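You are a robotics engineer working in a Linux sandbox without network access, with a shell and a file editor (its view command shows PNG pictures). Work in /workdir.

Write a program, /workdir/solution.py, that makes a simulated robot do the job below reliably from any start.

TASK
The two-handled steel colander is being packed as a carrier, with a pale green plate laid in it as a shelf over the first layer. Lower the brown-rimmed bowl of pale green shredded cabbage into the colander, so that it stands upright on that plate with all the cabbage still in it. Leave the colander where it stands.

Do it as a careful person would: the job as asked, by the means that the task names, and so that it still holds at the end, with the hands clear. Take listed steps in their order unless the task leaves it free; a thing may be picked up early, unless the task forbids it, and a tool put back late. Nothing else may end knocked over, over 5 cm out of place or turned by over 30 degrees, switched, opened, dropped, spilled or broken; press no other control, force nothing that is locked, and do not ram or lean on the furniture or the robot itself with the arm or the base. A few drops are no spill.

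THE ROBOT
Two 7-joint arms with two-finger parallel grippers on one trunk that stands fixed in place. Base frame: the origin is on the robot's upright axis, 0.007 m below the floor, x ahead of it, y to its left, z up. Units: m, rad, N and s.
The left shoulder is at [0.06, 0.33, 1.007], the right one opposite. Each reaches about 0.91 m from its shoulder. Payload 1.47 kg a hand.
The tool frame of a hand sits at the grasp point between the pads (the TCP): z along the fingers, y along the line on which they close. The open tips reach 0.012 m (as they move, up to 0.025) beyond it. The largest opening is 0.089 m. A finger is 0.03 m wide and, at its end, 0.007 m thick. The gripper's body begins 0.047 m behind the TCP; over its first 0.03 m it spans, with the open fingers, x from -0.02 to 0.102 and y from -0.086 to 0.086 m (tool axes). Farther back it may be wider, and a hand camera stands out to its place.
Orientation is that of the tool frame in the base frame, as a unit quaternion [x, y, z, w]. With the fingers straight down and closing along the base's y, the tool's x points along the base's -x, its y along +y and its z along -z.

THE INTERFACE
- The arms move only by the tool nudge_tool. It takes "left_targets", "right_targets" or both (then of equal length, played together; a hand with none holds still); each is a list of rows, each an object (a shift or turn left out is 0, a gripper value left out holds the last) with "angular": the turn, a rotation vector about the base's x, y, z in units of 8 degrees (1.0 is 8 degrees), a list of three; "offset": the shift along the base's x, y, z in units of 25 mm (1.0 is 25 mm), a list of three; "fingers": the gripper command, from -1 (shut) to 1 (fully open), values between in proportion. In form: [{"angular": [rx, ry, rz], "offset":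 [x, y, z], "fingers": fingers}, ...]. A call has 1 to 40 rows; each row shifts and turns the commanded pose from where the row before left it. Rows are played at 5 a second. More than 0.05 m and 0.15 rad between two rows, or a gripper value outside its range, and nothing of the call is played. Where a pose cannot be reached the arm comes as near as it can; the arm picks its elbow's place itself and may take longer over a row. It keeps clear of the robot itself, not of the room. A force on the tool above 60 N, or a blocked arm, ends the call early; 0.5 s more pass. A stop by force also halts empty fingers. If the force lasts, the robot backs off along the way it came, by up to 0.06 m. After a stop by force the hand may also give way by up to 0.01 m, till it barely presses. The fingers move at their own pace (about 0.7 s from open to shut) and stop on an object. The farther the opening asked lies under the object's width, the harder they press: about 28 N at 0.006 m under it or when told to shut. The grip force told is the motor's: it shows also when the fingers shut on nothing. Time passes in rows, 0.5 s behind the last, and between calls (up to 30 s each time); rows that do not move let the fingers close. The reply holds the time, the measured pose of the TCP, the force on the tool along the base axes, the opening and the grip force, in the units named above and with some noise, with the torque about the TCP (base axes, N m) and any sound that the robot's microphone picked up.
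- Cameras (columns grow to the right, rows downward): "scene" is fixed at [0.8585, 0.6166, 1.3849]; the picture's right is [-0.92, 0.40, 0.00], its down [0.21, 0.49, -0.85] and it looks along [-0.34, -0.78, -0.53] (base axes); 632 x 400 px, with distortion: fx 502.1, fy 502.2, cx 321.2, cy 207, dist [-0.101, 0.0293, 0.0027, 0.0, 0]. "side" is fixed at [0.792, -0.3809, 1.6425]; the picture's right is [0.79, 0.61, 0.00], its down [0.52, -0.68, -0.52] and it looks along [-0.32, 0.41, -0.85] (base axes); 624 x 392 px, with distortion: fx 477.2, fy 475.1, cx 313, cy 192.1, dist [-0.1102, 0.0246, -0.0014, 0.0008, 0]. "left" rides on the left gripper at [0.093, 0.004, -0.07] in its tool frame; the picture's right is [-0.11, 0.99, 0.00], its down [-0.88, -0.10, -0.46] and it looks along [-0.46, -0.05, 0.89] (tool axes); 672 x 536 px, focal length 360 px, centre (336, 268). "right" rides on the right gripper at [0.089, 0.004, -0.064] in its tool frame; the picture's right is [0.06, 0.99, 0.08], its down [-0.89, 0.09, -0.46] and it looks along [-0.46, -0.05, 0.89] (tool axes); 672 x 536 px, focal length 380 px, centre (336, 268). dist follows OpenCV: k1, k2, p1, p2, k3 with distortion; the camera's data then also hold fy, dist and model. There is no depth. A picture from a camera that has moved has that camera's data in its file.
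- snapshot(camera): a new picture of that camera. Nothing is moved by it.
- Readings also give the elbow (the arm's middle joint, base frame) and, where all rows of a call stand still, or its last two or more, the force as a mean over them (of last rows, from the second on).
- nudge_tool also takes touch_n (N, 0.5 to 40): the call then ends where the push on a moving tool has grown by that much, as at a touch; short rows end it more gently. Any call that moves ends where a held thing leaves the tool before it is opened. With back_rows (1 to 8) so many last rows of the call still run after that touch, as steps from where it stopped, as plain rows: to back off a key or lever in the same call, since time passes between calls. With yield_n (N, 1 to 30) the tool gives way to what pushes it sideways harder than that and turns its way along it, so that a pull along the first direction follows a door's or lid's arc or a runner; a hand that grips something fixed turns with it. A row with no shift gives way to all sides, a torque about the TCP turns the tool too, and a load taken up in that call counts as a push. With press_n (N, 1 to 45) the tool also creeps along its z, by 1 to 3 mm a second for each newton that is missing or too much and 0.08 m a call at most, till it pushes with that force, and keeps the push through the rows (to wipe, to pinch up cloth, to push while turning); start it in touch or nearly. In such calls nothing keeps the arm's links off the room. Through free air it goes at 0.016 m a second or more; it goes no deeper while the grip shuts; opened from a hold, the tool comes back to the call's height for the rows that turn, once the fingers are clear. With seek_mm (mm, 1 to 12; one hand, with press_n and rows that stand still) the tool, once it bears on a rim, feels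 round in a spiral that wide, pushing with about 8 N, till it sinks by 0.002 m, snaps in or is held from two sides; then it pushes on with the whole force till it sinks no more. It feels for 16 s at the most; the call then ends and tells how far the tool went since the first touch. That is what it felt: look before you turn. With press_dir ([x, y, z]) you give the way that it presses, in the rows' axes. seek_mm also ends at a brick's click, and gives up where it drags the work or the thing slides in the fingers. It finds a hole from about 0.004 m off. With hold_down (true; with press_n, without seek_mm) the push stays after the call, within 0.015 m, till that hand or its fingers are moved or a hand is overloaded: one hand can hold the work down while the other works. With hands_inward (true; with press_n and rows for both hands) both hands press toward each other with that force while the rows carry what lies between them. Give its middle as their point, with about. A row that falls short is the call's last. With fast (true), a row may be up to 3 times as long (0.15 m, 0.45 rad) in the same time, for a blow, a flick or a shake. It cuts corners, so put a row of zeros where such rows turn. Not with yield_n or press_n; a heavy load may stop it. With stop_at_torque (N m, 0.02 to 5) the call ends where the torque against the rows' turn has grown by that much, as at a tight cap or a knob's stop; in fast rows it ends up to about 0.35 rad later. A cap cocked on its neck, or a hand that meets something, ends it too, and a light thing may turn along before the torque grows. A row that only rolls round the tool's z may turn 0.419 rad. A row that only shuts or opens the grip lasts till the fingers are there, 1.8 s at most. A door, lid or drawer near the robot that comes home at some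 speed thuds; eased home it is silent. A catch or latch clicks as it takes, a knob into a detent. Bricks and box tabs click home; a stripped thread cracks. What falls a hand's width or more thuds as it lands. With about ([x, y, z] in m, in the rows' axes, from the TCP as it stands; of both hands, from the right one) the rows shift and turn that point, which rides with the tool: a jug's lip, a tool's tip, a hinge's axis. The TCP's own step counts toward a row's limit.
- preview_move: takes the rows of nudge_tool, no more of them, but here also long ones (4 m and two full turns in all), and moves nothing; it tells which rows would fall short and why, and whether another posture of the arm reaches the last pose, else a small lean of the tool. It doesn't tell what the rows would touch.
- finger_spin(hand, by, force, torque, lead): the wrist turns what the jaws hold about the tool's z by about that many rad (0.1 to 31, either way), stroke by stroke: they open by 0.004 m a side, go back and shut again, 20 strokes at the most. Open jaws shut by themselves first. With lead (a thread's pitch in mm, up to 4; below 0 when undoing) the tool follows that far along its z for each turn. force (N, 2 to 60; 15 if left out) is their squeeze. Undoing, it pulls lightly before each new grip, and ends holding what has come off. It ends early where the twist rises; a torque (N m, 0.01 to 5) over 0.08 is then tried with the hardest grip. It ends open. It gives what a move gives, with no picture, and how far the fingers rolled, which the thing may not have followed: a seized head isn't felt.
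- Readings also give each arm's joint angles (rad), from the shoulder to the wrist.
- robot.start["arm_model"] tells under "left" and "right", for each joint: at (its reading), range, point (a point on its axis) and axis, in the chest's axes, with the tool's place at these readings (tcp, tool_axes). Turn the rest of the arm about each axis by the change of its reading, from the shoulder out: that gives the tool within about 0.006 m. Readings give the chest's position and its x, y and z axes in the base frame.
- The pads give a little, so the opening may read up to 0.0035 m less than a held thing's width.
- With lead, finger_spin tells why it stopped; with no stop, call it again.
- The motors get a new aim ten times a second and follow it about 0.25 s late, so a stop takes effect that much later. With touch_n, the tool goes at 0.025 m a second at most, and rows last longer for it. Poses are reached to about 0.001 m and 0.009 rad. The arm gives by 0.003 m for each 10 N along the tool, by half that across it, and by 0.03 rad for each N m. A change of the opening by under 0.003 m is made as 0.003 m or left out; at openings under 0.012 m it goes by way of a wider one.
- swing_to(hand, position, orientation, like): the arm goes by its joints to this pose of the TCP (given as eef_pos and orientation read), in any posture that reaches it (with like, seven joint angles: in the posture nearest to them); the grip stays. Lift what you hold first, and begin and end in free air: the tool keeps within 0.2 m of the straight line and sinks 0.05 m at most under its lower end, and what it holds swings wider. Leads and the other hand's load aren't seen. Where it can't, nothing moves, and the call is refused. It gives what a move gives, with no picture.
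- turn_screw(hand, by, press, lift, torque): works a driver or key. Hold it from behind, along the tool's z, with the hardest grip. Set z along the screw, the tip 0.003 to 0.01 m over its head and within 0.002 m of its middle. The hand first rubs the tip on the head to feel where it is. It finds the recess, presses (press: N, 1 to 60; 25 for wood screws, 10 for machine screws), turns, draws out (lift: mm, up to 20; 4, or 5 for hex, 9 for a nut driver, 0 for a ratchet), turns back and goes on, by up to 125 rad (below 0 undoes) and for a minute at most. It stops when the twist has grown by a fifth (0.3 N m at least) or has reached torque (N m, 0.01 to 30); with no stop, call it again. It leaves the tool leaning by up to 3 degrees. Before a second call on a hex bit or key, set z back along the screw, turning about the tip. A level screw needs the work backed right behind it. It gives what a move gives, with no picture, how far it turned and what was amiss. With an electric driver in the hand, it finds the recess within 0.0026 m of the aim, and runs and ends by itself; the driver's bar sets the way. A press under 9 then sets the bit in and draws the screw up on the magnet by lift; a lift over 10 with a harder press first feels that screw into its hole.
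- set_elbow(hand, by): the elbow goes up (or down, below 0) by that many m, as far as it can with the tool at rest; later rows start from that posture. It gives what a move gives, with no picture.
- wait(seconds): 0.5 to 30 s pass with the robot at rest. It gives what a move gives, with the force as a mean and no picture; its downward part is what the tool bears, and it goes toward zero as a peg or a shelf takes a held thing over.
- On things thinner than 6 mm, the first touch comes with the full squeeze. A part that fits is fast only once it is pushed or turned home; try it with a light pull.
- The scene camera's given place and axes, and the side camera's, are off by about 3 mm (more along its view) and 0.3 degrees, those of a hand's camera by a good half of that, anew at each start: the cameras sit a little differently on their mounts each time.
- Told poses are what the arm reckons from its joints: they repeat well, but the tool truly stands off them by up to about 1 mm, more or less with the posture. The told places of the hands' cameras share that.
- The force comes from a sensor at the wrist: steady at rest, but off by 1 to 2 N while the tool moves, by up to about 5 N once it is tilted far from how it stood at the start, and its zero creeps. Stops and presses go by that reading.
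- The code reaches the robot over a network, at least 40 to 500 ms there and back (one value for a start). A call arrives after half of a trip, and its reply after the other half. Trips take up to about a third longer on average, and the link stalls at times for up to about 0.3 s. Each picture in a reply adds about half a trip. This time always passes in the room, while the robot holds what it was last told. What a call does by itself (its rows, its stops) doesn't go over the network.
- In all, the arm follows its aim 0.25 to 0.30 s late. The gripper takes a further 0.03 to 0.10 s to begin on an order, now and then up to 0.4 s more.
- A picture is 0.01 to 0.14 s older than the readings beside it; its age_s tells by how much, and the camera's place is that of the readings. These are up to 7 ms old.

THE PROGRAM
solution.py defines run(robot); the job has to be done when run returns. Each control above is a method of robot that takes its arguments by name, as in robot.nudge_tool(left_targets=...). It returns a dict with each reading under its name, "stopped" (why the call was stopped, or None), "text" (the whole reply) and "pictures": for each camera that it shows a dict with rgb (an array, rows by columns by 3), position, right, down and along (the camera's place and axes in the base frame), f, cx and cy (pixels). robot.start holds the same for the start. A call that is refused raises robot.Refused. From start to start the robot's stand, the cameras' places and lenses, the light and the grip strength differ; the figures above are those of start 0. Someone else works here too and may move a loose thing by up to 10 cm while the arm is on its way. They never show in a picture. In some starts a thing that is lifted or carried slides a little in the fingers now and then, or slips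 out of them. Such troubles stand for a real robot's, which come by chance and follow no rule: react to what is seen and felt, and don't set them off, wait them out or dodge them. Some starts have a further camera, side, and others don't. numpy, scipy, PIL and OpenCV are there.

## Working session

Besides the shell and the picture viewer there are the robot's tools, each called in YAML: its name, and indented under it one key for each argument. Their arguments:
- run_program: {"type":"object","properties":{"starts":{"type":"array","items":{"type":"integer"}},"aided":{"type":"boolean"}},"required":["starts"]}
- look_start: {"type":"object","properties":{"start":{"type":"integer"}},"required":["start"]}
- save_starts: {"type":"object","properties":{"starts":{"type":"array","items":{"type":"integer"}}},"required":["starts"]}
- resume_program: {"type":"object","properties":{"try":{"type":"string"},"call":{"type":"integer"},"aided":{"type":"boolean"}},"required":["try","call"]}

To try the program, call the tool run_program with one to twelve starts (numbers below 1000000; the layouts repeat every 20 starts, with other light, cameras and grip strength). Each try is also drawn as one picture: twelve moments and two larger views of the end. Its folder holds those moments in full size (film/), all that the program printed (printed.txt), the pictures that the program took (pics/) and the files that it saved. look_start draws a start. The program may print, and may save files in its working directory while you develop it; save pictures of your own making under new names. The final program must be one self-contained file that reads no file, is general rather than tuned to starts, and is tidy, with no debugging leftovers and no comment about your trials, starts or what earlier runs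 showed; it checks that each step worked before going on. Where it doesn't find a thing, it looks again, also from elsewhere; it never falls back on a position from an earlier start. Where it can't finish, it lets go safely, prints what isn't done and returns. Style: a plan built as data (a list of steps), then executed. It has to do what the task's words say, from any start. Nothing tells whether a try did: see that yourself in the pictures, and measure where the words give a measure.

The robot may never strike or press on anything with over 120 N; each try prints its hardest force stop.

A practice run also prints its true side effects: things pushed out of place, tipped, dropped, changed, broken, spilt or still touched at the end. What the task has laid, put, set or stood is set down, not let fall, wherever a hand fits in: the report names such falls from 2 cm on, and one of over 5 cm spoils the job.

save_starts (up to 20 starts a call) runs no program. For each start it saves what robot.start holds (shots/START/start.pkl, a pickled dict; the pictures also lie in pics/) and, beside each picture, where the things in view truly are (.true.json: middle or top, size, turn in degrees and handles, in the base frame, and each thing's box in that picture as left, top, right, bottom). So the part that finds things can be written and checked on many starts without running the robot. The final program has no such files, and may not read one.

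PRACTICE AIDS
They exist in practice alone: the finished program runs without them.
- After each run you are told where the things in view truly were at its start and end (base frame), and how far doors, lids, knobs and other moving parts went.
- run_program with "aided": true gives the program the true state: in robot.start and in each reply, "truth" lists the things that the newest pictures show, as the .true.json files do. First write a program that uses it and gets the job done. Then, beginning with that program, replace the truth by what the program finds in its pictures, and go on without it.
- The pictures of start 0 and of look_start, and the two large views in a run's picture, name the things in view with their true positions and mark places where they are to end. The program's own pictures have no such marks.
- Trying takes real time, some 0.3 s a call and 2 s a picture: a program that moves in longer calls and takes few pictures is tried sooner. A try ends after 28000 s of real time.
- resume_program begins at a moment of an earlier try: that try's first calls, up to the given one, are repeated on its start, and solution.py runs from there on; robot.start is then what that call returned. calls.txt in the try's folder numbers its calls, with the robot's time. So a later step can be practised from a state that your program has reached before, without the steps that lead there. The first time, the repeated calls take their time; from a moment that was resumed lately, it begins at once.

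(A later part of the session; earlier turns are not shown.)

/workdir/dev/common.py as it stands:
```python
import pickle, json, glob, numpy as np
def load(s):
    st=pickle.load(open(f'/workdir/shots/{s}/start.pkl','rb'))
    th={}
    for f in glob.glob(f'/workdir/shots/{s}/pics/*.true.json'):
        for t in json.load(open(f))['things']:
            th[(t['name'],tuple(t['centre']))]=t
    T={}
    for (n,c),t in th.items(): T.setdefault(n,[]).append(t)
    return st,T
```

View /workdir/dev/m_scene0.png

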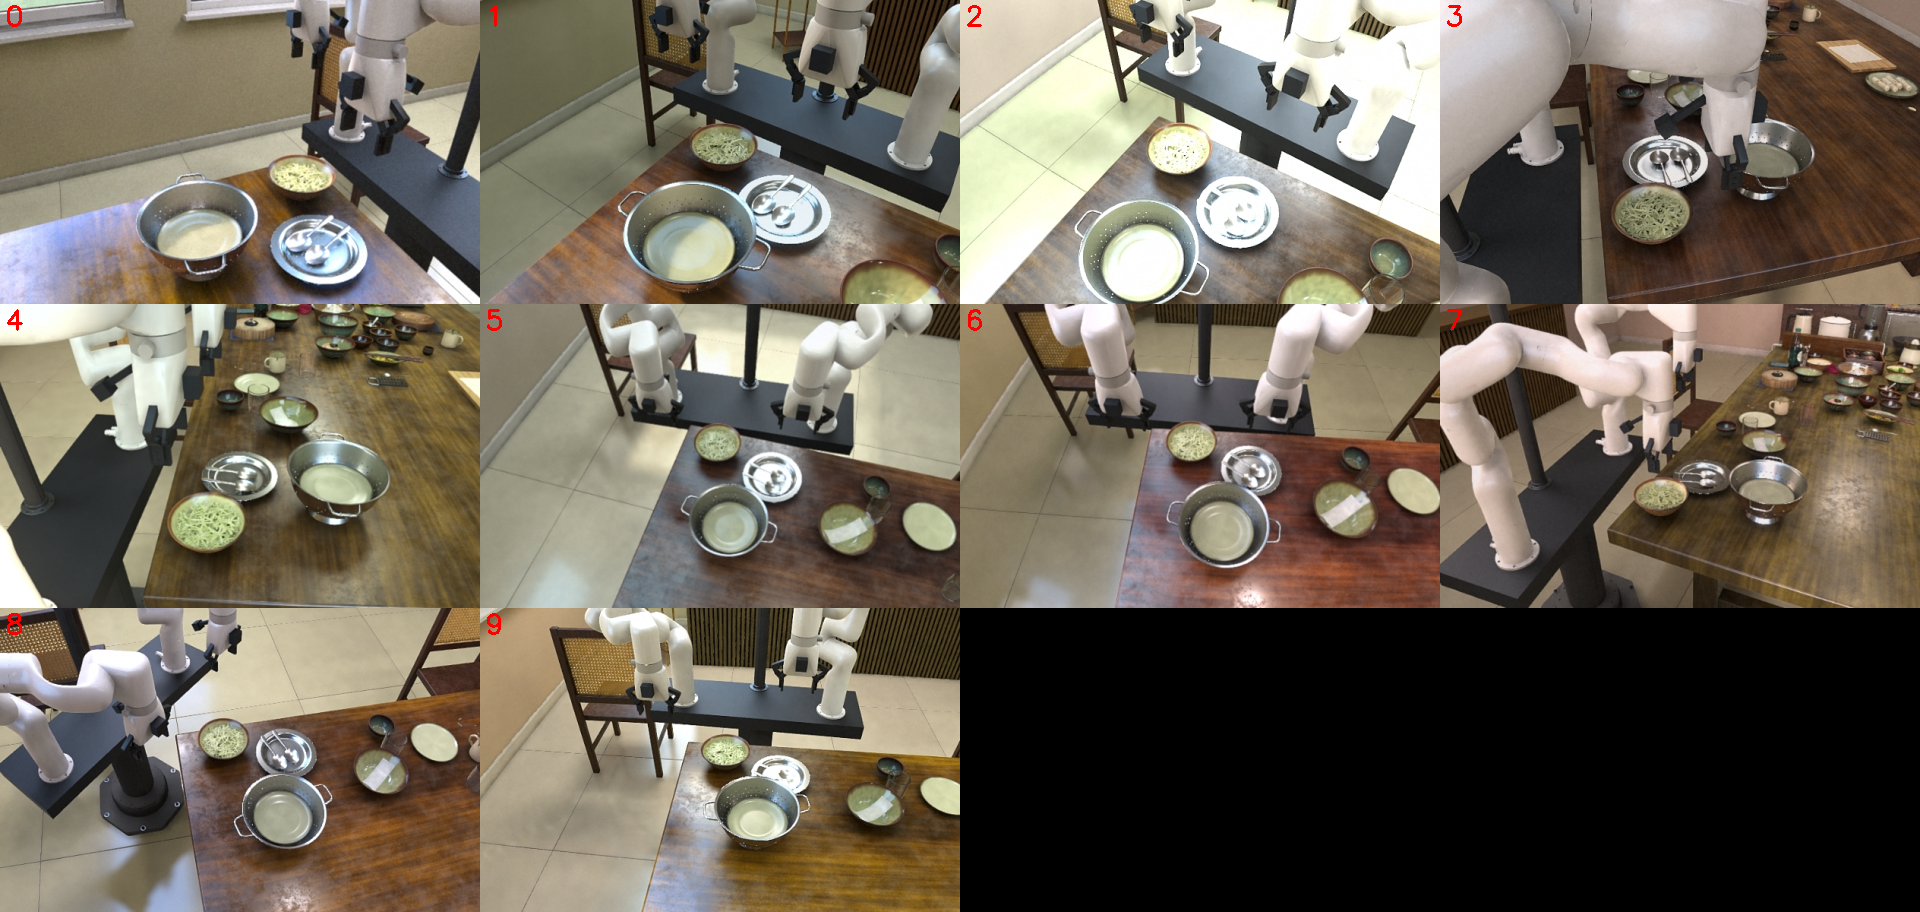

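View /workdir/dev/m_scene1.png

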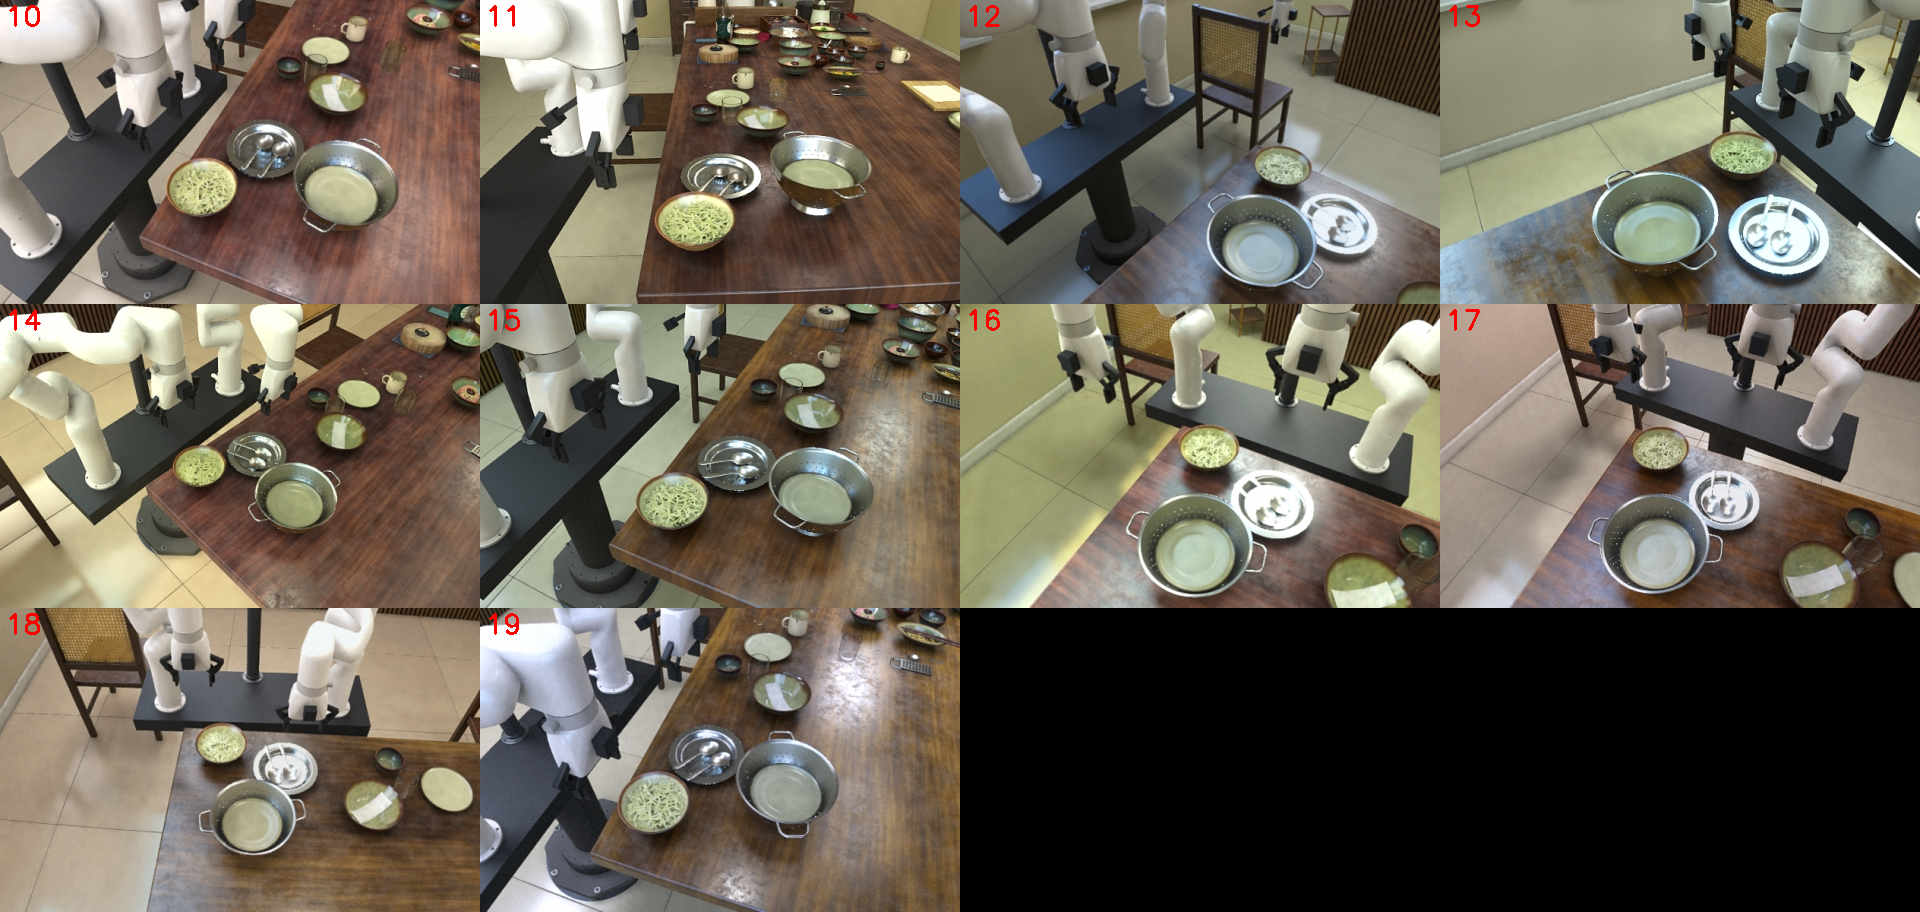

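View /workdir/dev/m_right0.png

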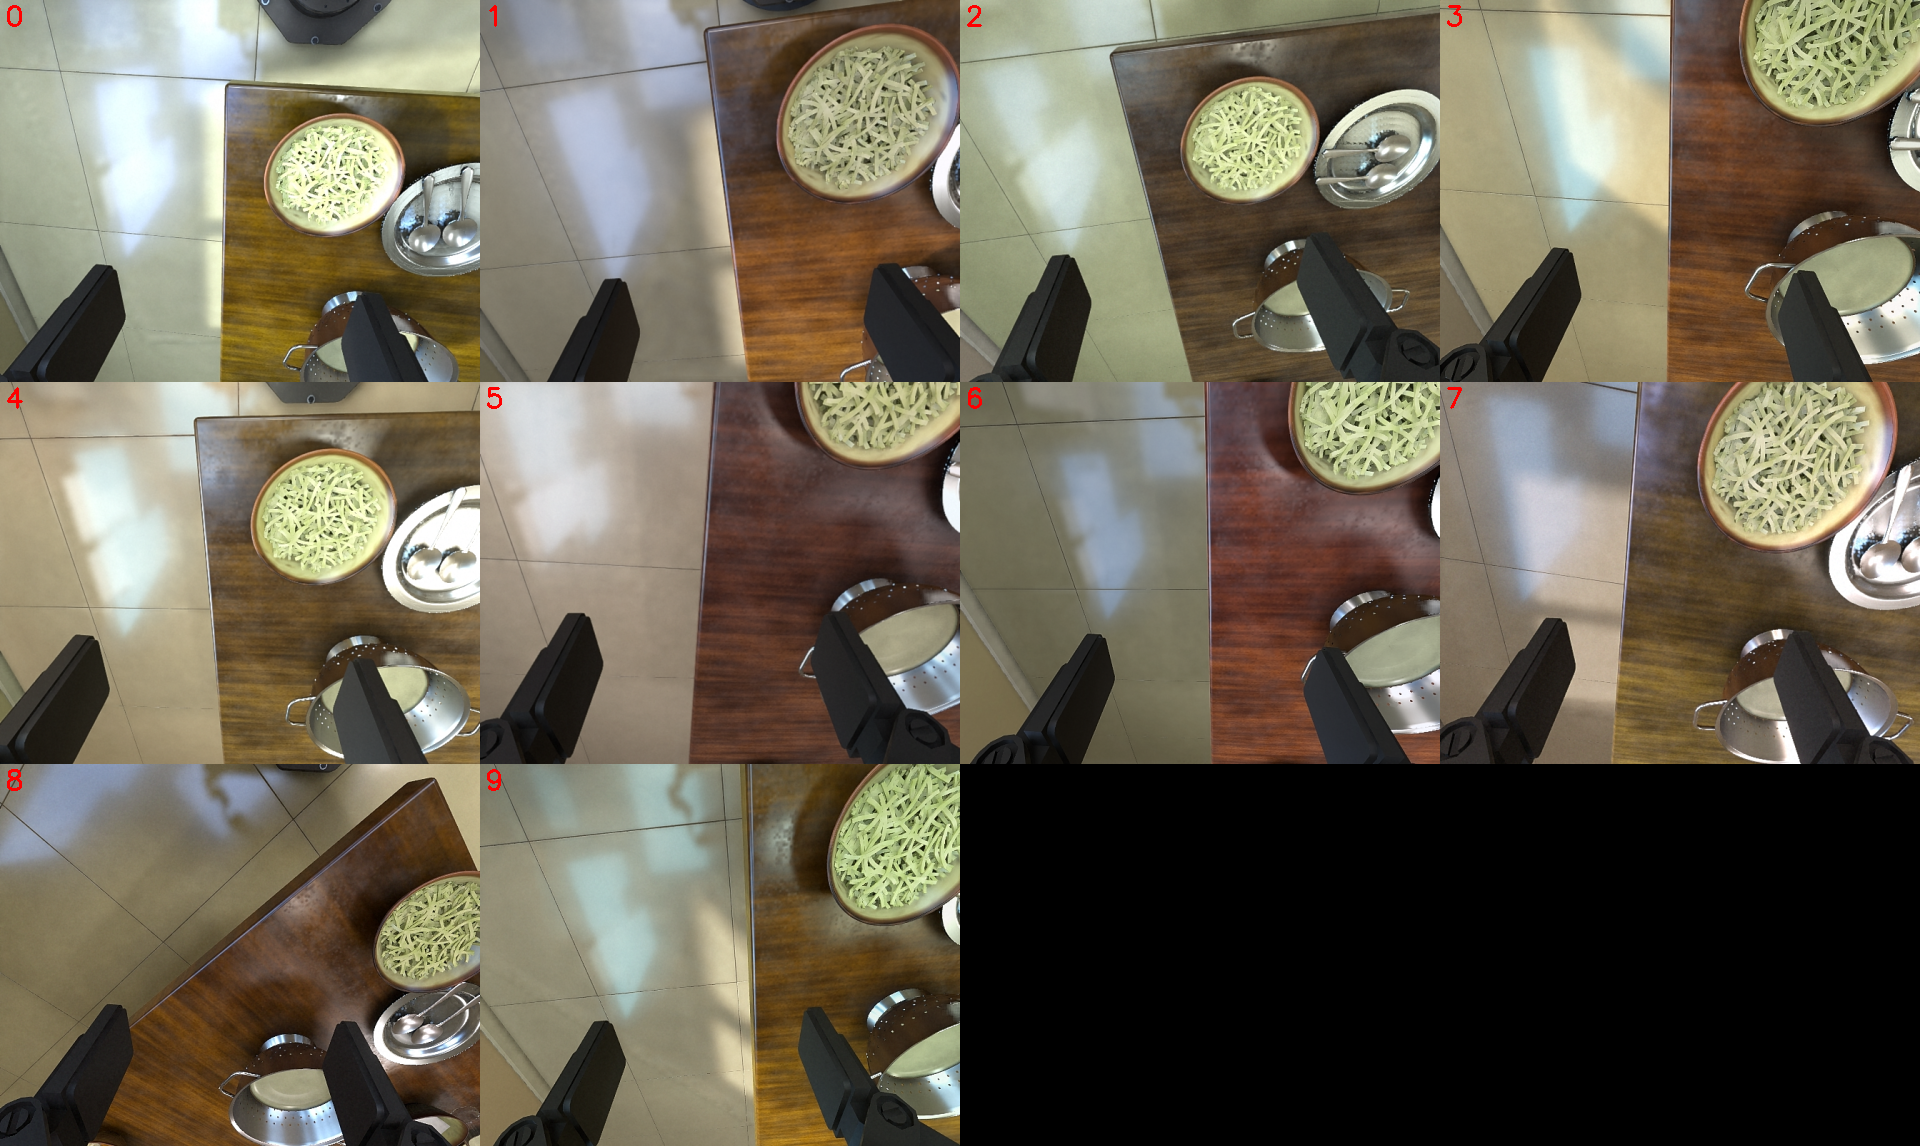

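View /workdir/dev/m_right1.png

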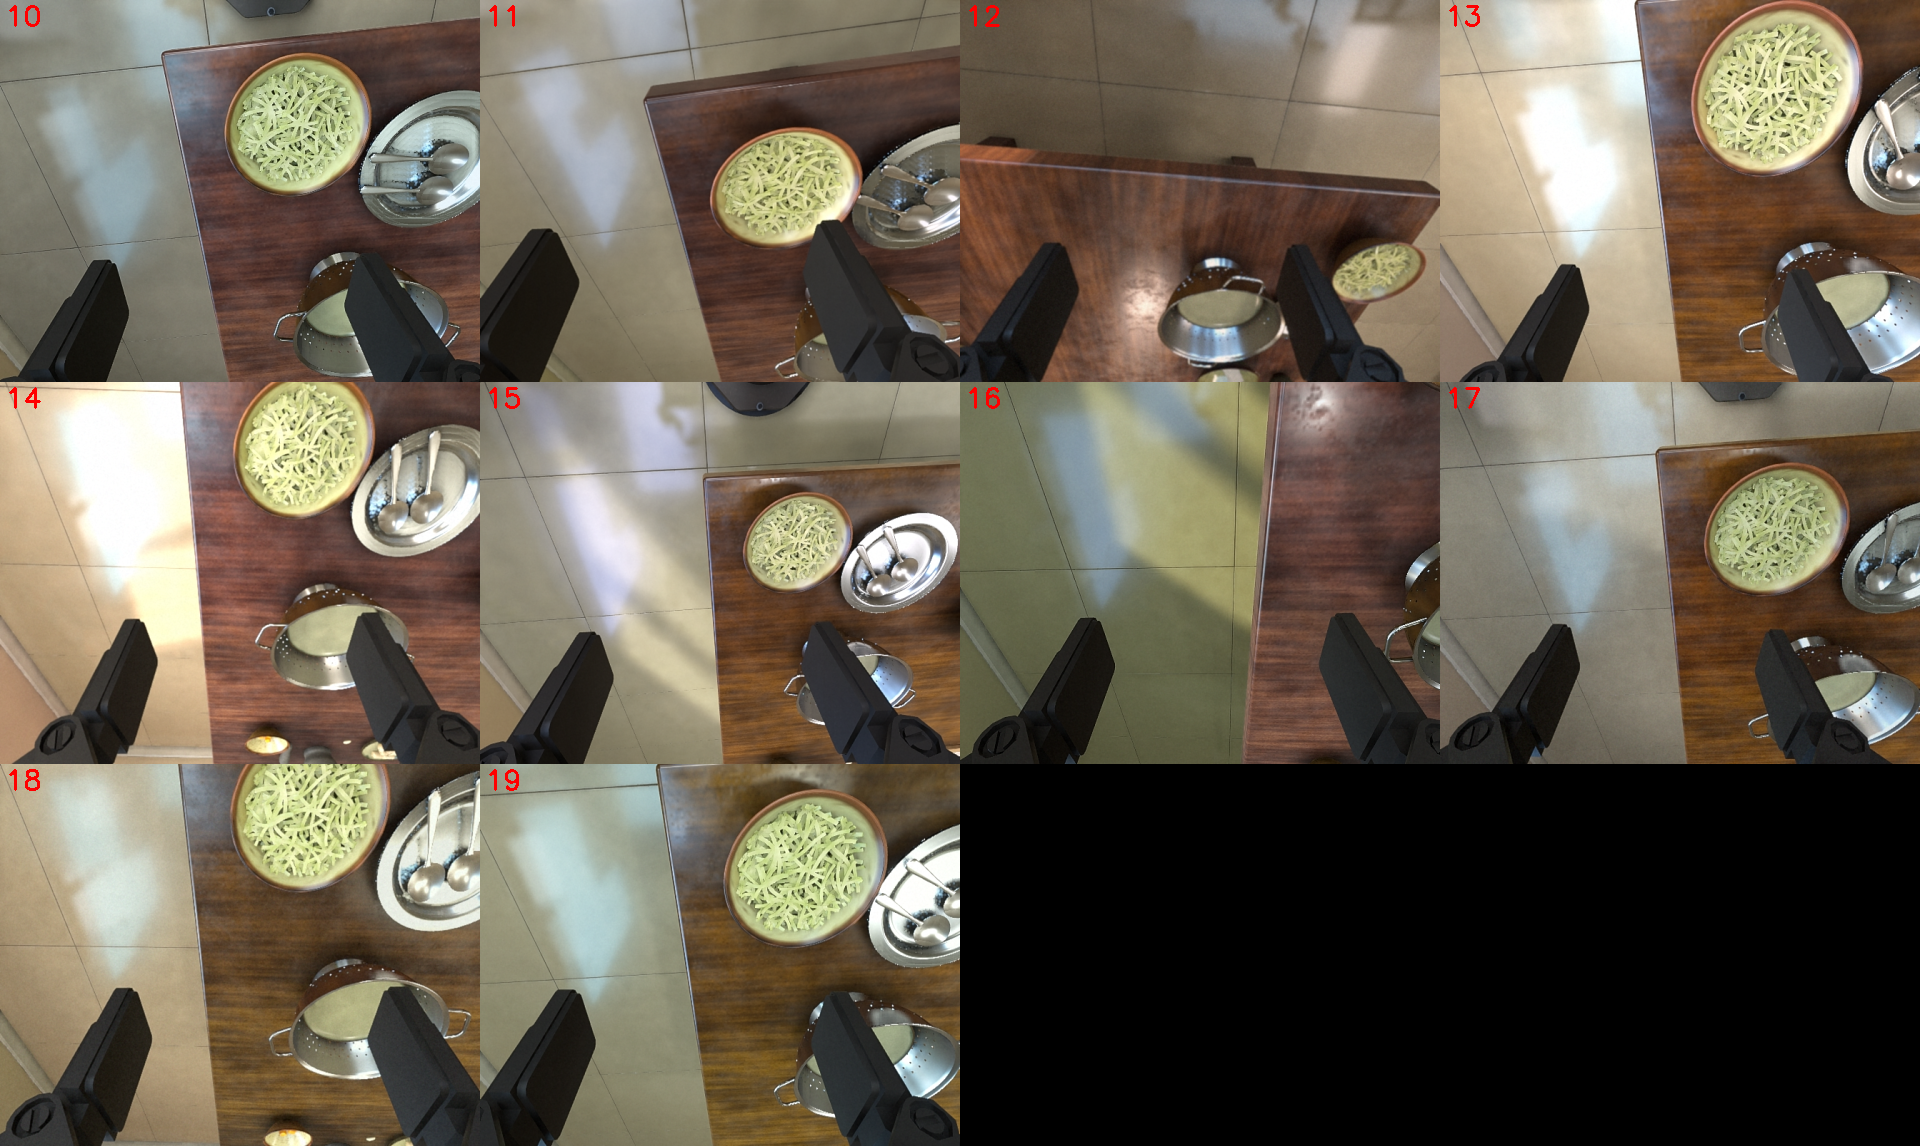

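```bash
cd /workdir/dev; cat >> common.py <<'E'
import cv2
def project(p, X):
    X=np.asarray(X,float); d=X-np.array(p['position'])
    z=d@np.array(p['along']); x=d@np.array(p['right'])/z; y=d@np.array(p['down'])/z
    if 'dist' in p:
        k1,k2,p1,p2,k3=p['dist']; r2=x*x+y*y; g=1+k1*r2+k2*r2**2+k3*r2**3
        x,y=x*g+2*p1*x*y+p2*(r2+2*x*x), y*g+p1*(r2+2*y*y)+2*p2*x*y
    return np.stack([p['cx']+p['f']*x,p['cy']+p.get('fy',p['f'])*y],-1)
def crop(p,c,r,size=480):
    u=project(p,c); d=np.linalg.norm(np.array(c)-p['position']); h=p['f']*r/d
    k=size/(2*h); M=np.array([[k,0,size/2-k*u[0]],[0,k,size/2-k*u[1]]])
    return cv2.warpAffine(p['rgb'],M,(size,size),flags=cv2.INTER_CUBIC)
def montage(ims,n,name):
    ims=list(ims)
    while len(ims)%n: ims.append(ims[0]*0)
    cv2.imwrite(name,np.vstack([np.hstack(ims[i:i+n]) for i in range(0,len(ims),n)])[...,::-1])
E
python3 -c "
from common import *
ims=[]
for s,cam,n,r in [(11,'scene','cabbage bowl',.12),(7,'scene','cabbage bowl',.12),(0,'scene','cabbage bowl',.12),(11,'scene','side plate',.18),(1,'scene','side plate',.18),(13,'right','cabbage bowl',.13)]:
    st,T=load(s); ims.append(crop(st['pictures'][cam],T[n][0]['centre'],r))
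montage(ims,3,'z.png')
"
```

```text
(no output)
```

View /workdir/dev/z.png

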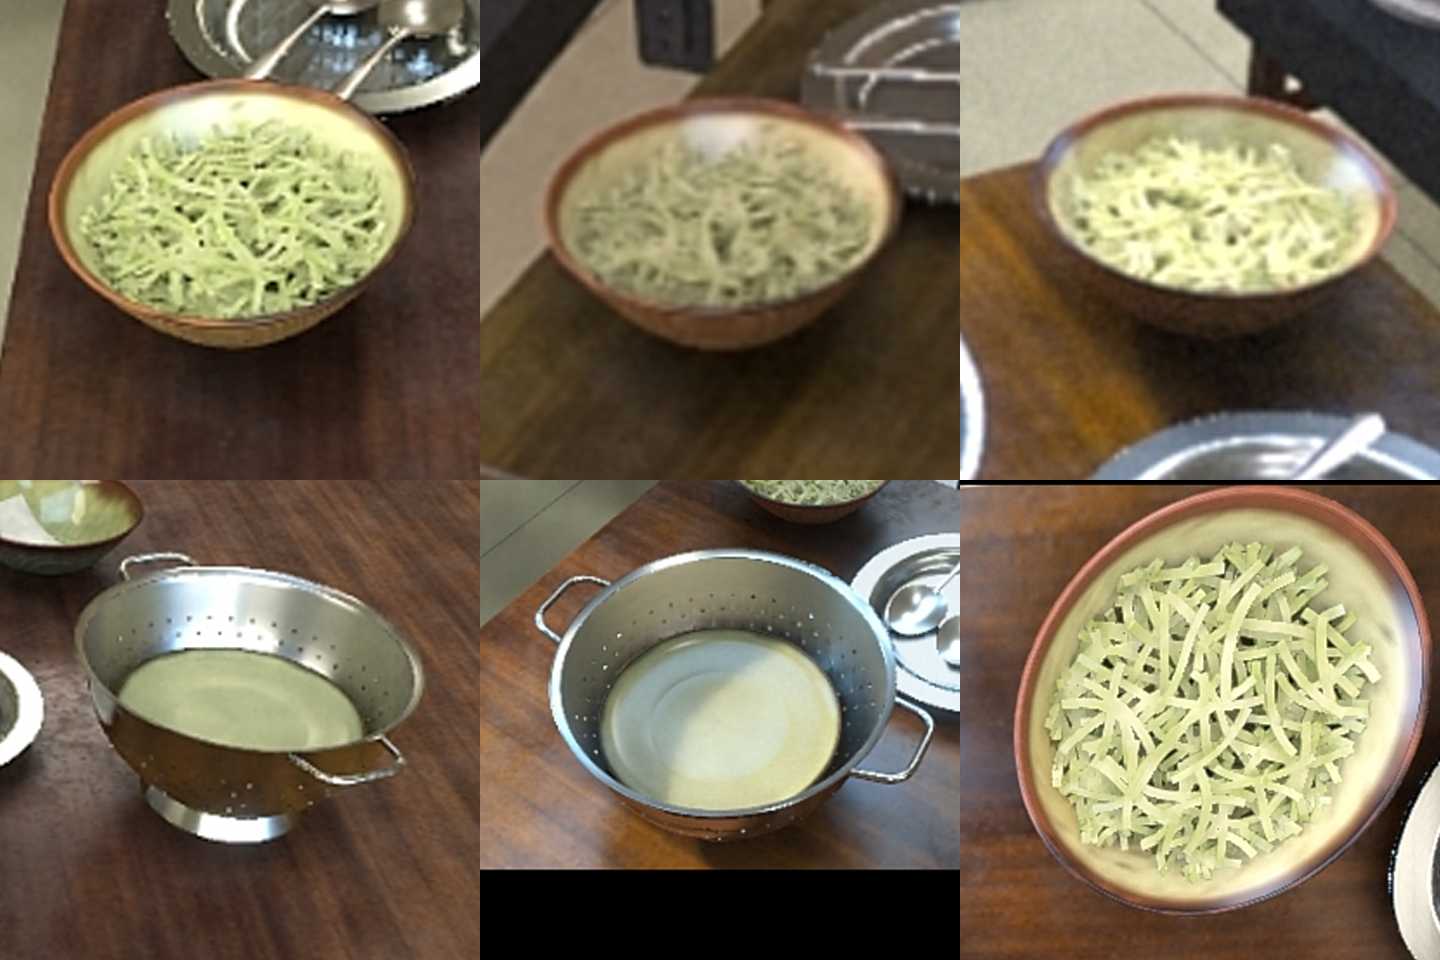

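```bash
cd /workdir; cat > dev/mv.py <<'E'
import numpy as np, pickle
from scipy.spatial.transform import Rotation as Rot
UP=np.array([0,0,1.])
def unit(v): v=np.asarray(v,float); return v/np.linalg.norm(v)
class Rig:
    def __init__(s,robot): s.r=robot; s.st=robot.start; s.n=0; s.truth=robot.start.get('truth')
    def pose(s,h): return np.array(s.st[h+'_eef_pos']), Rot.from_quat(s.st[h+'_orientation'])
    def take(s,st):
        if 'left_eef_pos' in st or 'right_eef_pos' in st: s.st={**s.st,**st}
        if st.get('truth'): s.truth=st['truth']
        return st
    def thing(s,n):
        t=s.truth['things'] if isinstance(s.truth,dict) else s.truth
        r=[x for x in t if x['name']==n]
        return r[0] if r else None
    def rows(s,h,p,R=None,v=0.15,w=0.6,gap=None,n=None):
        p0,R0=s.pose(h); d=np.asarray(p)-p0; a=np.zeros(3) if R is None else (R*R0.inv()).as_rotvec()
        n=n or int(min(40,max(1,np.ceil(np.linalg.norm(d)/(v/5)),np.ceil(np.linalg.norm(a)/(w/5)))))
        row={'offset':list(d/n/0.025),'angular':list(np.degrees(a)/n/8)}
        if gap is not None: row['fingers']=float(np.clip(2*gap/0.089-1,-1,1))
        return [row]*n
    def go(s,h,p,R=None,v=0.15,w=0.6,gap=None,**k):
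        st=s.take(s.r.nudge_tool(**{h+'_targets':s.rows(h,p,R,v,w,gap)},**k)); s.say(h,'go %s'%np.round(p,4)); return st
    def grip(s,h,gap,n=1):
        st=s.take(s.r.nudge_tool(**{h+'_targets':[{'fingers':float(np.clip(2*gap/0.089-1,-1,1))}]*n})); s.say(h,'grip %.3f'%gap); return st
    def wait(s,h,t=0.5):
        s.take(s.r.wait(seconds=t)); s.say(h,'wait')
    def say(s,h,tag):
        t=s.st; print(tag,'| t',t['clock'],t[h+'_eef_pos'],'F',t[h+'_ft_force'],'M',t[h+'_moment'],'gap',t[h+'_finger_gap'],t[h+'_gripper_force'],t['stopped'],t.get('sound'))
    def snap(s,c,name=None):
        st=s.take(s.r.snapshot(camera=c)); p=st['pictures'][c]
        if name: pickle.dump((p,st.get('truth'),{k:v for k,v in s.st.items() if k!='pictures'}),open(name+'.pkl','wb'))
        b=s.thing('cabbage bowl')
        if b: print('   bowl',b['centre'],'tilt',b['tilt'],b['foot_top_z'],'yaw',b['yaw'])
        return p
    def mount(s,h):
        p=s.r.start['pictures'][h]; P=np.array(s.r.start[h+'_eef_pos']); R=Rot.from_quat(s.r.start[h+'_orientation'])
        C=Rot.from_matrix(np.stack([p['right'],p['down'],p['along']],1))
        return R.inv().apply(p['position']-P), R.inv()*C
def frame(z,y):
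    z=unit(z); y=unit(np.asarray(y)-z*np.dot(y,z)); return Rot.from_matrix(np.stack([np.cross(y,z),y,z],1))
E
cat dev/mv.py > solution.py; cat >> solution.py <<'E'
def run(robot):
    g=Rig(robot)
    print(robot.start.keys())
    b=g.thing('cabbage bowl'); c=np.array(b['centre']); top=b['foot_top_z'][1]
    mp,mR=g.mount('right')
    # right camera level with the bowl, off the table's end
    R=frame([0,np.sin(np.radians(50)),-np.cos(np.radians(50))],[-1,0,0])
    cam=np.array([c[0],c[1]-0.33,top])
    p=cam-R.apply(mp)
    print(robot.preview_move(right_targets=g.rows('right',p,R)))
    st=g.go('right',p+[0,0,0.15],R); print(st['text'], st.keys(), list(st['pictures']))
    g.go('right',p,R)
    st=robot.snapshot(camera='right'); print(st['text'],st.keys())
    g.snap('right','profile')
    # left hand pinches the near side
    u=unit([-1,0,0]); a=np.radians(28)
    z=-u*np.sin(a)-UP*np.cos(a); R=frame(z,u)
    rim=np.array([c[0],c[1],top-0.002])+u*0.0855
    g.go('left',rim-z*0.12,R,gap=0.03)
    g.go('left',rim-z*0.04,R); g.snap('right','pre')
    g.go('left',rim-z*0.002,R,v=0.03,touch_n=4); g.snap('right','in'); g.snap('left','inl')
    g.grip('left',0); g.wait('left'); g.snap('right','shut'); g.snap('left','shutl')
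    p,_=g.pose('left')
    g.go('left',p+UP*0.02,v=0.02); g.wait('left'); g.snap('right','up'); g.snap('left','upl')
    g.wait('left',5); g.snap('right','up2')
    st=g.go('left',p-UP*0.002,v=0.01,touch_n=4); print(st['text']); g.wait('left'); g.snap('right','down')
    g.grip('left',0.03); g.go('left',rim-z*0.08,R); g.snap('right','end')
E
```

```text
(no output)
```

run_program:
  starts: [0]
  aided: true

```text
start 0: the program ran to its end; ended at 30 s after 27 calls; force stops 0; side effects: none; picture: runs/002_start0/film.png
truly, at the start (base frame, m): cabbage bowl middle [0.407, -0.071, 0.801], turned 106.0 degrees; side plate middle [0.719, 0.051, 0.829], turned -46.0 degrees; serving spoon middle [0.454, 0.14, 0.784], turned 19.0 degrees; steel plate middle [0.481, 0.137, 0.782], turned 61.0 degrees; serving spoon middle [0.47, 0.093, 0.784], turned 18.0 degrees; steel plate middle [0.481, 0.137, 0.778], turned 61.0 degrees; shredded cabbage middle [0.394, -0.116, 0.799], turned 106.0 degrees; shredded cabbage middle [0.37, -0.094, 0.799], turned 106.0 degrees; shredded cabbage middle [0.443, -0.103, 0.8], turned 107.0 degrees; shredded cabbage middle [0.361, -0.05, 0.8], turned 106.0 degrees; shredded cabbage middle [0.407, -0.071, 0.799], turned 106.0 degrees; shredded cabbage middle [0.451, -0.071, 0.8], turned 107.0 degrees; shredded cabbage middle [0.394, -0.03, 0.8], turned 106.0 degrees; shredded cabbage middle [0.433, -0.03, 0.799], turned 106.0 degrees; colander middle [0.719, 0.051, 0.829], turned 79.0 degrees; rice paper bowl middle [0.621, 0.422, 0.8], turned 91.0 degrees
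truly, at the end (base frame, m): cabbage bowl middle [0.404, -0.071, 0.801], turned 106.0 degrees; side plate middle [0.719, 0.051, 0.829], turned -46.0 degrees; shredded cabbage middle [0.359, -0.049, 0.8], turned 104.0 degrees; shredded cabbage middle [0.367, -0.094, 0.799], turned 105.0 degrees; shredded cabbage middle [0.392, -0.03, 0.799], turned 105.0 degrees; shredded cabbage middle [0.391, -0.117, 0.799], turned 107.0 degrees; shredded cabbage middle [0.405, -0.071, 0.799], turned 107.0 degrees; shredded cabbage middle [0.431, -0.031, 0.799], turned 106.0 degrees; shredded cabbage middle [0.44, -0.102, 0.8], turned 107.0 degrees; shredded cabbage middle [0.448, -0.072, 0.8], turned 107.0 degrees; serving spoon middle [0.47, 0.093, 0.784], turned 18.0 degrees; steel plate middle [0.481, 0.137, 0.782], turned 61.0 degrees; steel plate middle [0.481, 0.137, 0.778], turned 61.0 degrees; serving spoon middle [0.454, 0.14, 0.784], turned 19.0 degrees
 None
wait | t 13.9 [0.3215, -0.0715, 0.8357] F [0.6, 0.2, 3.0] M [0.01, -0.64, -0.01] gap 0.0072 27.6 None None
   bowl [0.405, -0.071, 0.801] tilt 1 [0.766, 0.837] yaw 106.0
   bowl [0.405, -0.071, 0.801] tilt 1 [0.766, 0.837] yaw 106.0
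go [ 0.3215 -0.0715  0.8557] | t 16.1 [0.3209, -0.0705, 0.8506] F [-0.3, 0.5, -4.9] M [-0.03, 0.24, -0.04] gap 0.006 27.6 None None
wait | t 17.2 [0.321, -0.0707, 0.8512] F [-0.3, -0.3, -4.5] M [0.04, 0.29, -0.01] gap 0.006 27.8 None None
   bowl [0.401, -0.071, 0.808] tilt 8 [0.761, 0.856] yaw 106.0
   bowl [0.401, -0.071, 0.808] tilt 8 [0.76, 0.856] yaw 106.0
wait | t 23.2 [0.321, -0.0707, 0.8512] F [-0.3, -0.1, -4.5] M [0.03, 0.28, -0.01] gap 0.006 27.2 None None
   bowl [0.401, -0.071, 0.808] tilt 8 [0.76, 0.856] yaw 106.0
go [ 0.3215 -0.0715  0.8337] | t 25.9 [0.3217, -0.0717, 0.8416] F [0.5, 0.0, 0.4] M [0.0, -0.29, -0.01] gap 0.006 28.1 stopped in row 9 (left hand): the force on the tool changed by as much as was asked; the commanded pose now lies on the row's line, as far along as the tool got None
clock: 25.9
left_eef_pos: [0.3217, -0.0717, 0.8416]
left_orientation: [-0.683, 0.686, -0.177, 0.177]
left_ft_force: [0.5, 0.0, 0.4]
left_moment: [0.0, -0.29, -0.01]
left_finger_gap: 0.006
left_gripper_force: 28.1
left_joint angles: [0.613, 0.166, 0.517, 2.328, -0.962, 0.665, 0.319]
left_elbow: [0.121, 0.2549, 1.2892]
right_eef_pos: [0.3918, -0.2565, 1.0374]
right_orientation: [-0.478, 0.82, 0.223, 0.223]
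right_ft_force: [-1.3, -1.5, -0.2]
right_moment: [0.2, -0.16, -0.08]
right_finger_gap: 0.0888
right_gripper_force: 0.0
right_joint angles: [1.806, -2.019, -0.754, 2.428, -1.079, 1.803, -3.061]
right_elbow: [0.1598, -0.5939, 0.914]
left joints allow a turn about the tool's z of: [3.316, -2.793]
chest position: [0.0002, -0.0, 1.0071]
chest axes: [[1.0, 0.0, 0.0], [0.0, 1.0, 0.0], [0.0, 0.0, 1.0]]
stopped in row 9 (left hand): the force on the tool changed by as much as was asked; the commanded pose now lies on the row's line, as far along as the tool got
wait | t 27.0 [0.3208, -0.0717, 0.8423] F [0.0, -0.5, 1.6] M [-0.05, -0.42, -0.08] gap 0.006 27.5 None None
   bowl [0.403, -0.072, 0.803] tilt 5 [0.761, 0.846] yaw 106.0
grip 0.030 | t 28.4 [0.3208, -0.0716, 0.8413] F [-0.4, -0.1, 0.0] M [0.02, -0.07, -0.01] gap 0.03 0.1 None None
go [ 0.2839 -0.071   0.9026] | t 29.7 [0.2835, -0.0702, 0.902] F [-0.4, 0.3, -0.4] M [-0.01, -0.09, -0.03] gap 0.03 0.1 None None
   bowl [0.404, -0.071, 0.801] tilt 0 [0.767, 0.834] yaw 106.0
```

```bash
cd /workdir; ls runs/002_start0 runs/002_start0/pics; head -c 6500 runs/002_start0/printed.txt | cut -c1-700; cat runs/002_start0/calls.txt | cut -c1-150 | head -5
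```

```text
runs/002_start0:
calls.txt
down.pkl
end.pkl
film
film.png
in.pkl
inl.pkl
pics
pre.pkl
printed.txt
profile.pkl
shut.pkl
shutl.pkl
solution.py
up.pkl
up2.pkl
upl.pkl

runs/002_start0/pics:
000_left.json
000_left.png
000_right.json
000_right.png
000_scene.json
000_scene.png
000_side.json
000_side.png
004_right.json
004_right.png
005_right.json
005_right.png
009_right.json
009_right.png
011_right.json
011_right.png
012_left.json
012_left.png
016_right.json
016_right.png
017_left.json
017_left.png
020_right.json
020_right.png
021_left.json
021_left.png
024_right.json
024_right.png
027_right.json
027_right.png
031_right.json
031_right.png
dict_keys(['stopped', 'text', 'clock', 'left_eef_pos', 'left_orientation', 'left_ft_force', 'left_moment', 'left_finger_gap', 'left_gripper_force', 'left_joint angles', 'left_elbow', 'right_eef_pos', 'right_orientation', 'right_ft_force', 'right_moment', 'right_finger_gap', 'right_gripper_force', 'right_joint angles', 'right_elbow', 'chest position', 'chest axes', 'truth', 'pictures', 'arm_model'])
{'stopped': None, 'text': 'right hand would fall short: row 10, 11, 12, 13, 14, 15 (row 10: joint 2, 7 at its end (1 is at the shoulder); short by 0.012 m and 0.07 rad; another posture of the arm reaches the last pose)', 'right hand would fall short': 'row 10, 11, 12, 13, 14, 15 (row 10: joint 2, 7 at its end (1 is at the shoulder); short by 0.012 m and 0.07 rad; another posture of the arm reaches the last pose)', 'truth': [{'name': 'cabbage bowl', 'centre': [0.407, -0.071, 0.801], 'size': [0.176, 0.176, 0.067], 'yaw': 106.0, 'tilt': 0, 'foot_top_z': [0.767, 0.834]}, {'name': 'side plate', 'centre': [0.719, 0.051, 0.829], 'size': [0.179, 0.179, 0.019], 'yaw': -46.0, 'tilt': 0, 'foot_top_z': 
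go [ 0.4098 -0.2942  1.0103] | t 2.9 [0.3917, -0.2565, 1.0369] F [-1.0, -1.1, -0.4] M [0.18, -0.13, -0.06] gap 0.0888 0.1 None None
clock: 2.9
left_eef_pos: [0.4334, 0.1627, 1.0643]
left_orientation: [0.0, 1.0, 0.0, 0.0]
left_ft_force: [-0.1, 0.0, 0.0]
left_moment: [0.0, -0.02, 0.0]
left_finger_gap: 0.0888
left_gripper_force: 0.0
left_joint angles: [0.894, -0.262, -0.41, 2.011, -0.106, 1.374, -2.625]
left_elbow: [0.0582, 0.3659, 1.3019]
right_eef_pos: [0.3917, -0.2565, 1.0369]
right_orientation: [-0.479, 0.819, 0.224, 0.224]
right_ft_force: [-1.0, -1.1, -0.4]
right_moment: [0.18, -0.13, -0.06]
right_finger_gap: 0.0888
right_gripper_force: 0.1
right_joint angles: [1.806, -2.026, -0.754, 2.429, -1.079, 1.805, -3.063]
right_elbow: [0.1611, -0.5939, 0.9129]
right hand out of reach, approached as far as the arm can: row 11 (row 11: joint 2, 7 at its end (1 is at the shoulder); short by 0.007 m and 0.07 rad)
right joints allow a turn about the tool's z of: [6.283, 0.0]
chest position: [0.0003, 0.0001, 1.0071]
chest axes: [[1.0, 0.0002, -0.0001], [-0.0002, 1.0, 0.0], [0.0001, 0.0, 1.0]] dict_keys(['stopped', 'text', 'clock', 'left_eef_pos', 'left_orientation', 'left_ft_force', 'left_moment', 'left_finger_gap', 'left_gripper_force', 'left_joint angles', 'left_elbow', 'right_eef_pos', 'right_orientation', 'right_ft_force', 'right_moment', 'right_finger_gap', 'right_gripper_force', 'right_joint angles', 'right_elbow', 'right hand out of reach, approached as far as the arm can', "right joints allow a turn about the tool's z of", 'chest position', 'chest axes', 'truth', 'pictures']) []
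go [ 0.4098 -0.2942  0.8603] | t 3.8 [0.3915, -0.2565, 1.0375] F [-1.2, -1.3, -0.2] M [0.17, -0.16, -0.09] gap 0.0888 0.2 None None
taken dict_keys(['stopped', 'text', 'taken', 'truth', 'pictures'])
   bowl [0.407, -0.071, 0.801] tilt 0 [0.767, 0.834] yaw 106.0
go [ 0.2652 -0.071   0.938 ] | t 7.6 [0.2653, -0.0716, 0.939] F [-0.3, 0.1, 0.2] M [-0.01, -0.05, -0.03] gap 0.03 0.0 None None
go [ 0.3027 -0.071   0.8673] | t 8.8 [0.3028, -0.071, 0.8671] F [-0.1, -0.8, -0.1] M [0.1, -0.04, 0.03] gap 0.03 0.0 None None
   bowl [0.407, -0.071, 0.801] tilt 0 [0.767, 0.834] yaw 106.0
go [ 0.3206 -0.071   0.8338] | t 11.2 [0.3205, -0.0709, 0.8328] F [-0.4, 0.0, -0.1] M [0.0, -0.09, -0.02] gap 0.0295 0.1 None None
   bowl [0.407, -0.071, 0.801] tilt 0 [0.767, 0.834] yaw 106.0
   bowl [0.407, -0.071, 0.801] tilt 0 [0.767, 0.834] yaw 106.0
grip 0.000 | t 12.8 [0.3215, -0.0716, 0.8356] F [0.6, 0.1, 3.2] M [0.01, -0.63, -0.01] gap 0.0072 28.1 None None
wait | t 13.9 [0.3215, -0.0715, 0.8357] F [0.6, 0.2, 3.0] M [0.01, -0.64, -0.01] gap 0.0072 27.6 None None
   bowl [0.405, -0.071, 0.801] tilt 1 [0.766, 0.837] yaw 106.0
   bowl [0.405, -0.071, 0.801] tilt 1 [0.766, 0.837] yaw 106.0
go [ 0.3215 -0.0715  0.8557] | t 16.1 [0.3209, -0.0705, 0.8506] F [-0.3, 0.5, -4.9] M [-0.03, 0.24, -0.04] gap 0.006 27.6 None None
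wait | t 17.2 [0.321, -0.0707, 0.8512] F [-0.3, -0.3, -4.5] M [0.04, 0.29, -0.01] gap 0.006 27.8 None None
   bowl [0.401, -0.071, 0.808] tilt 8 [0.761, 0.856] yaw 106.0
   bowl [0.401, -0.071, 0.808] tilt 8 [0.76, 0.856] yaw 106.0
wait | t 23.2 [0.321, -0.0707, 0.8512] F [-0.3, -0.1, -4.5] M [0.03, 0.28, -0.01] gap 0.006 27.2 None None
   bow
1 0.1 s preview_move
2 2.9 s nudge_tool
3 3.8 s nudge_tool
4 3.9 s snapshot
5 4.1 s snapshot
```

View /workdir/runs/002_start0/film.png

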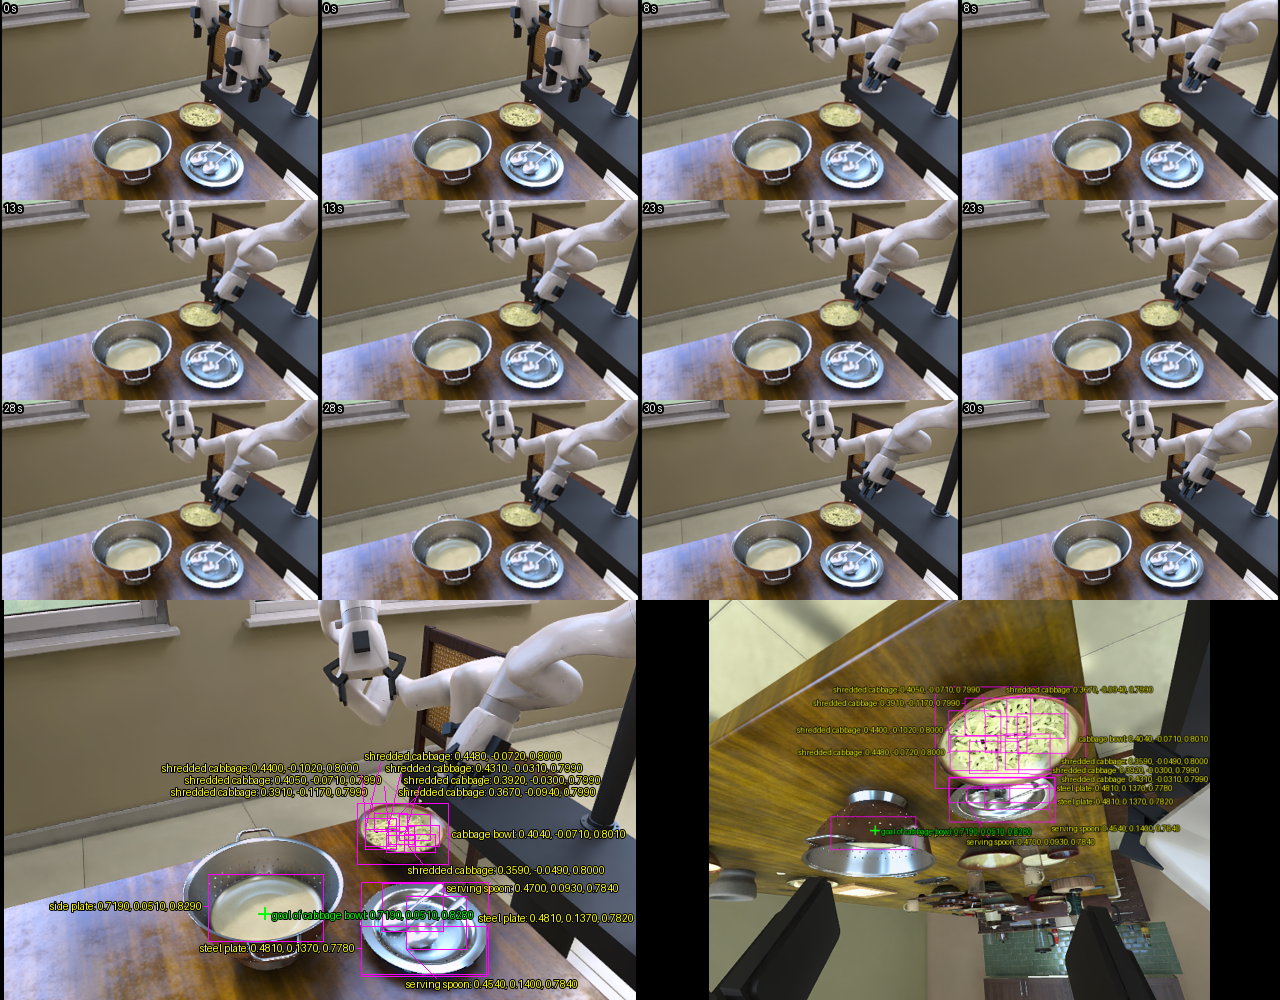

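```bash
cd /workdir/dev; python3 -c "
from common import *
ims=[]
for n in ['in','shut','up']:
    p,_,_=pickle.load(open(f'../runs/002_start0/{n}.pkl','rb')); ims.append(crop(p,[0.33,-0.071,0.84],0.07,500)[::-1,::-1])
for n in ['inl','shutl','upl']:
    p,_,_=pickle.load(open(f'../runs/002_start0/{n}.pkl','rb')); ims.append(np.vstack([cv2.resize(p['rgb'],(500,400)),np.zeros((100,500,3),np.uint8)]))
montage(ims,3,'z.png')
"
```

```text
(no output)
```

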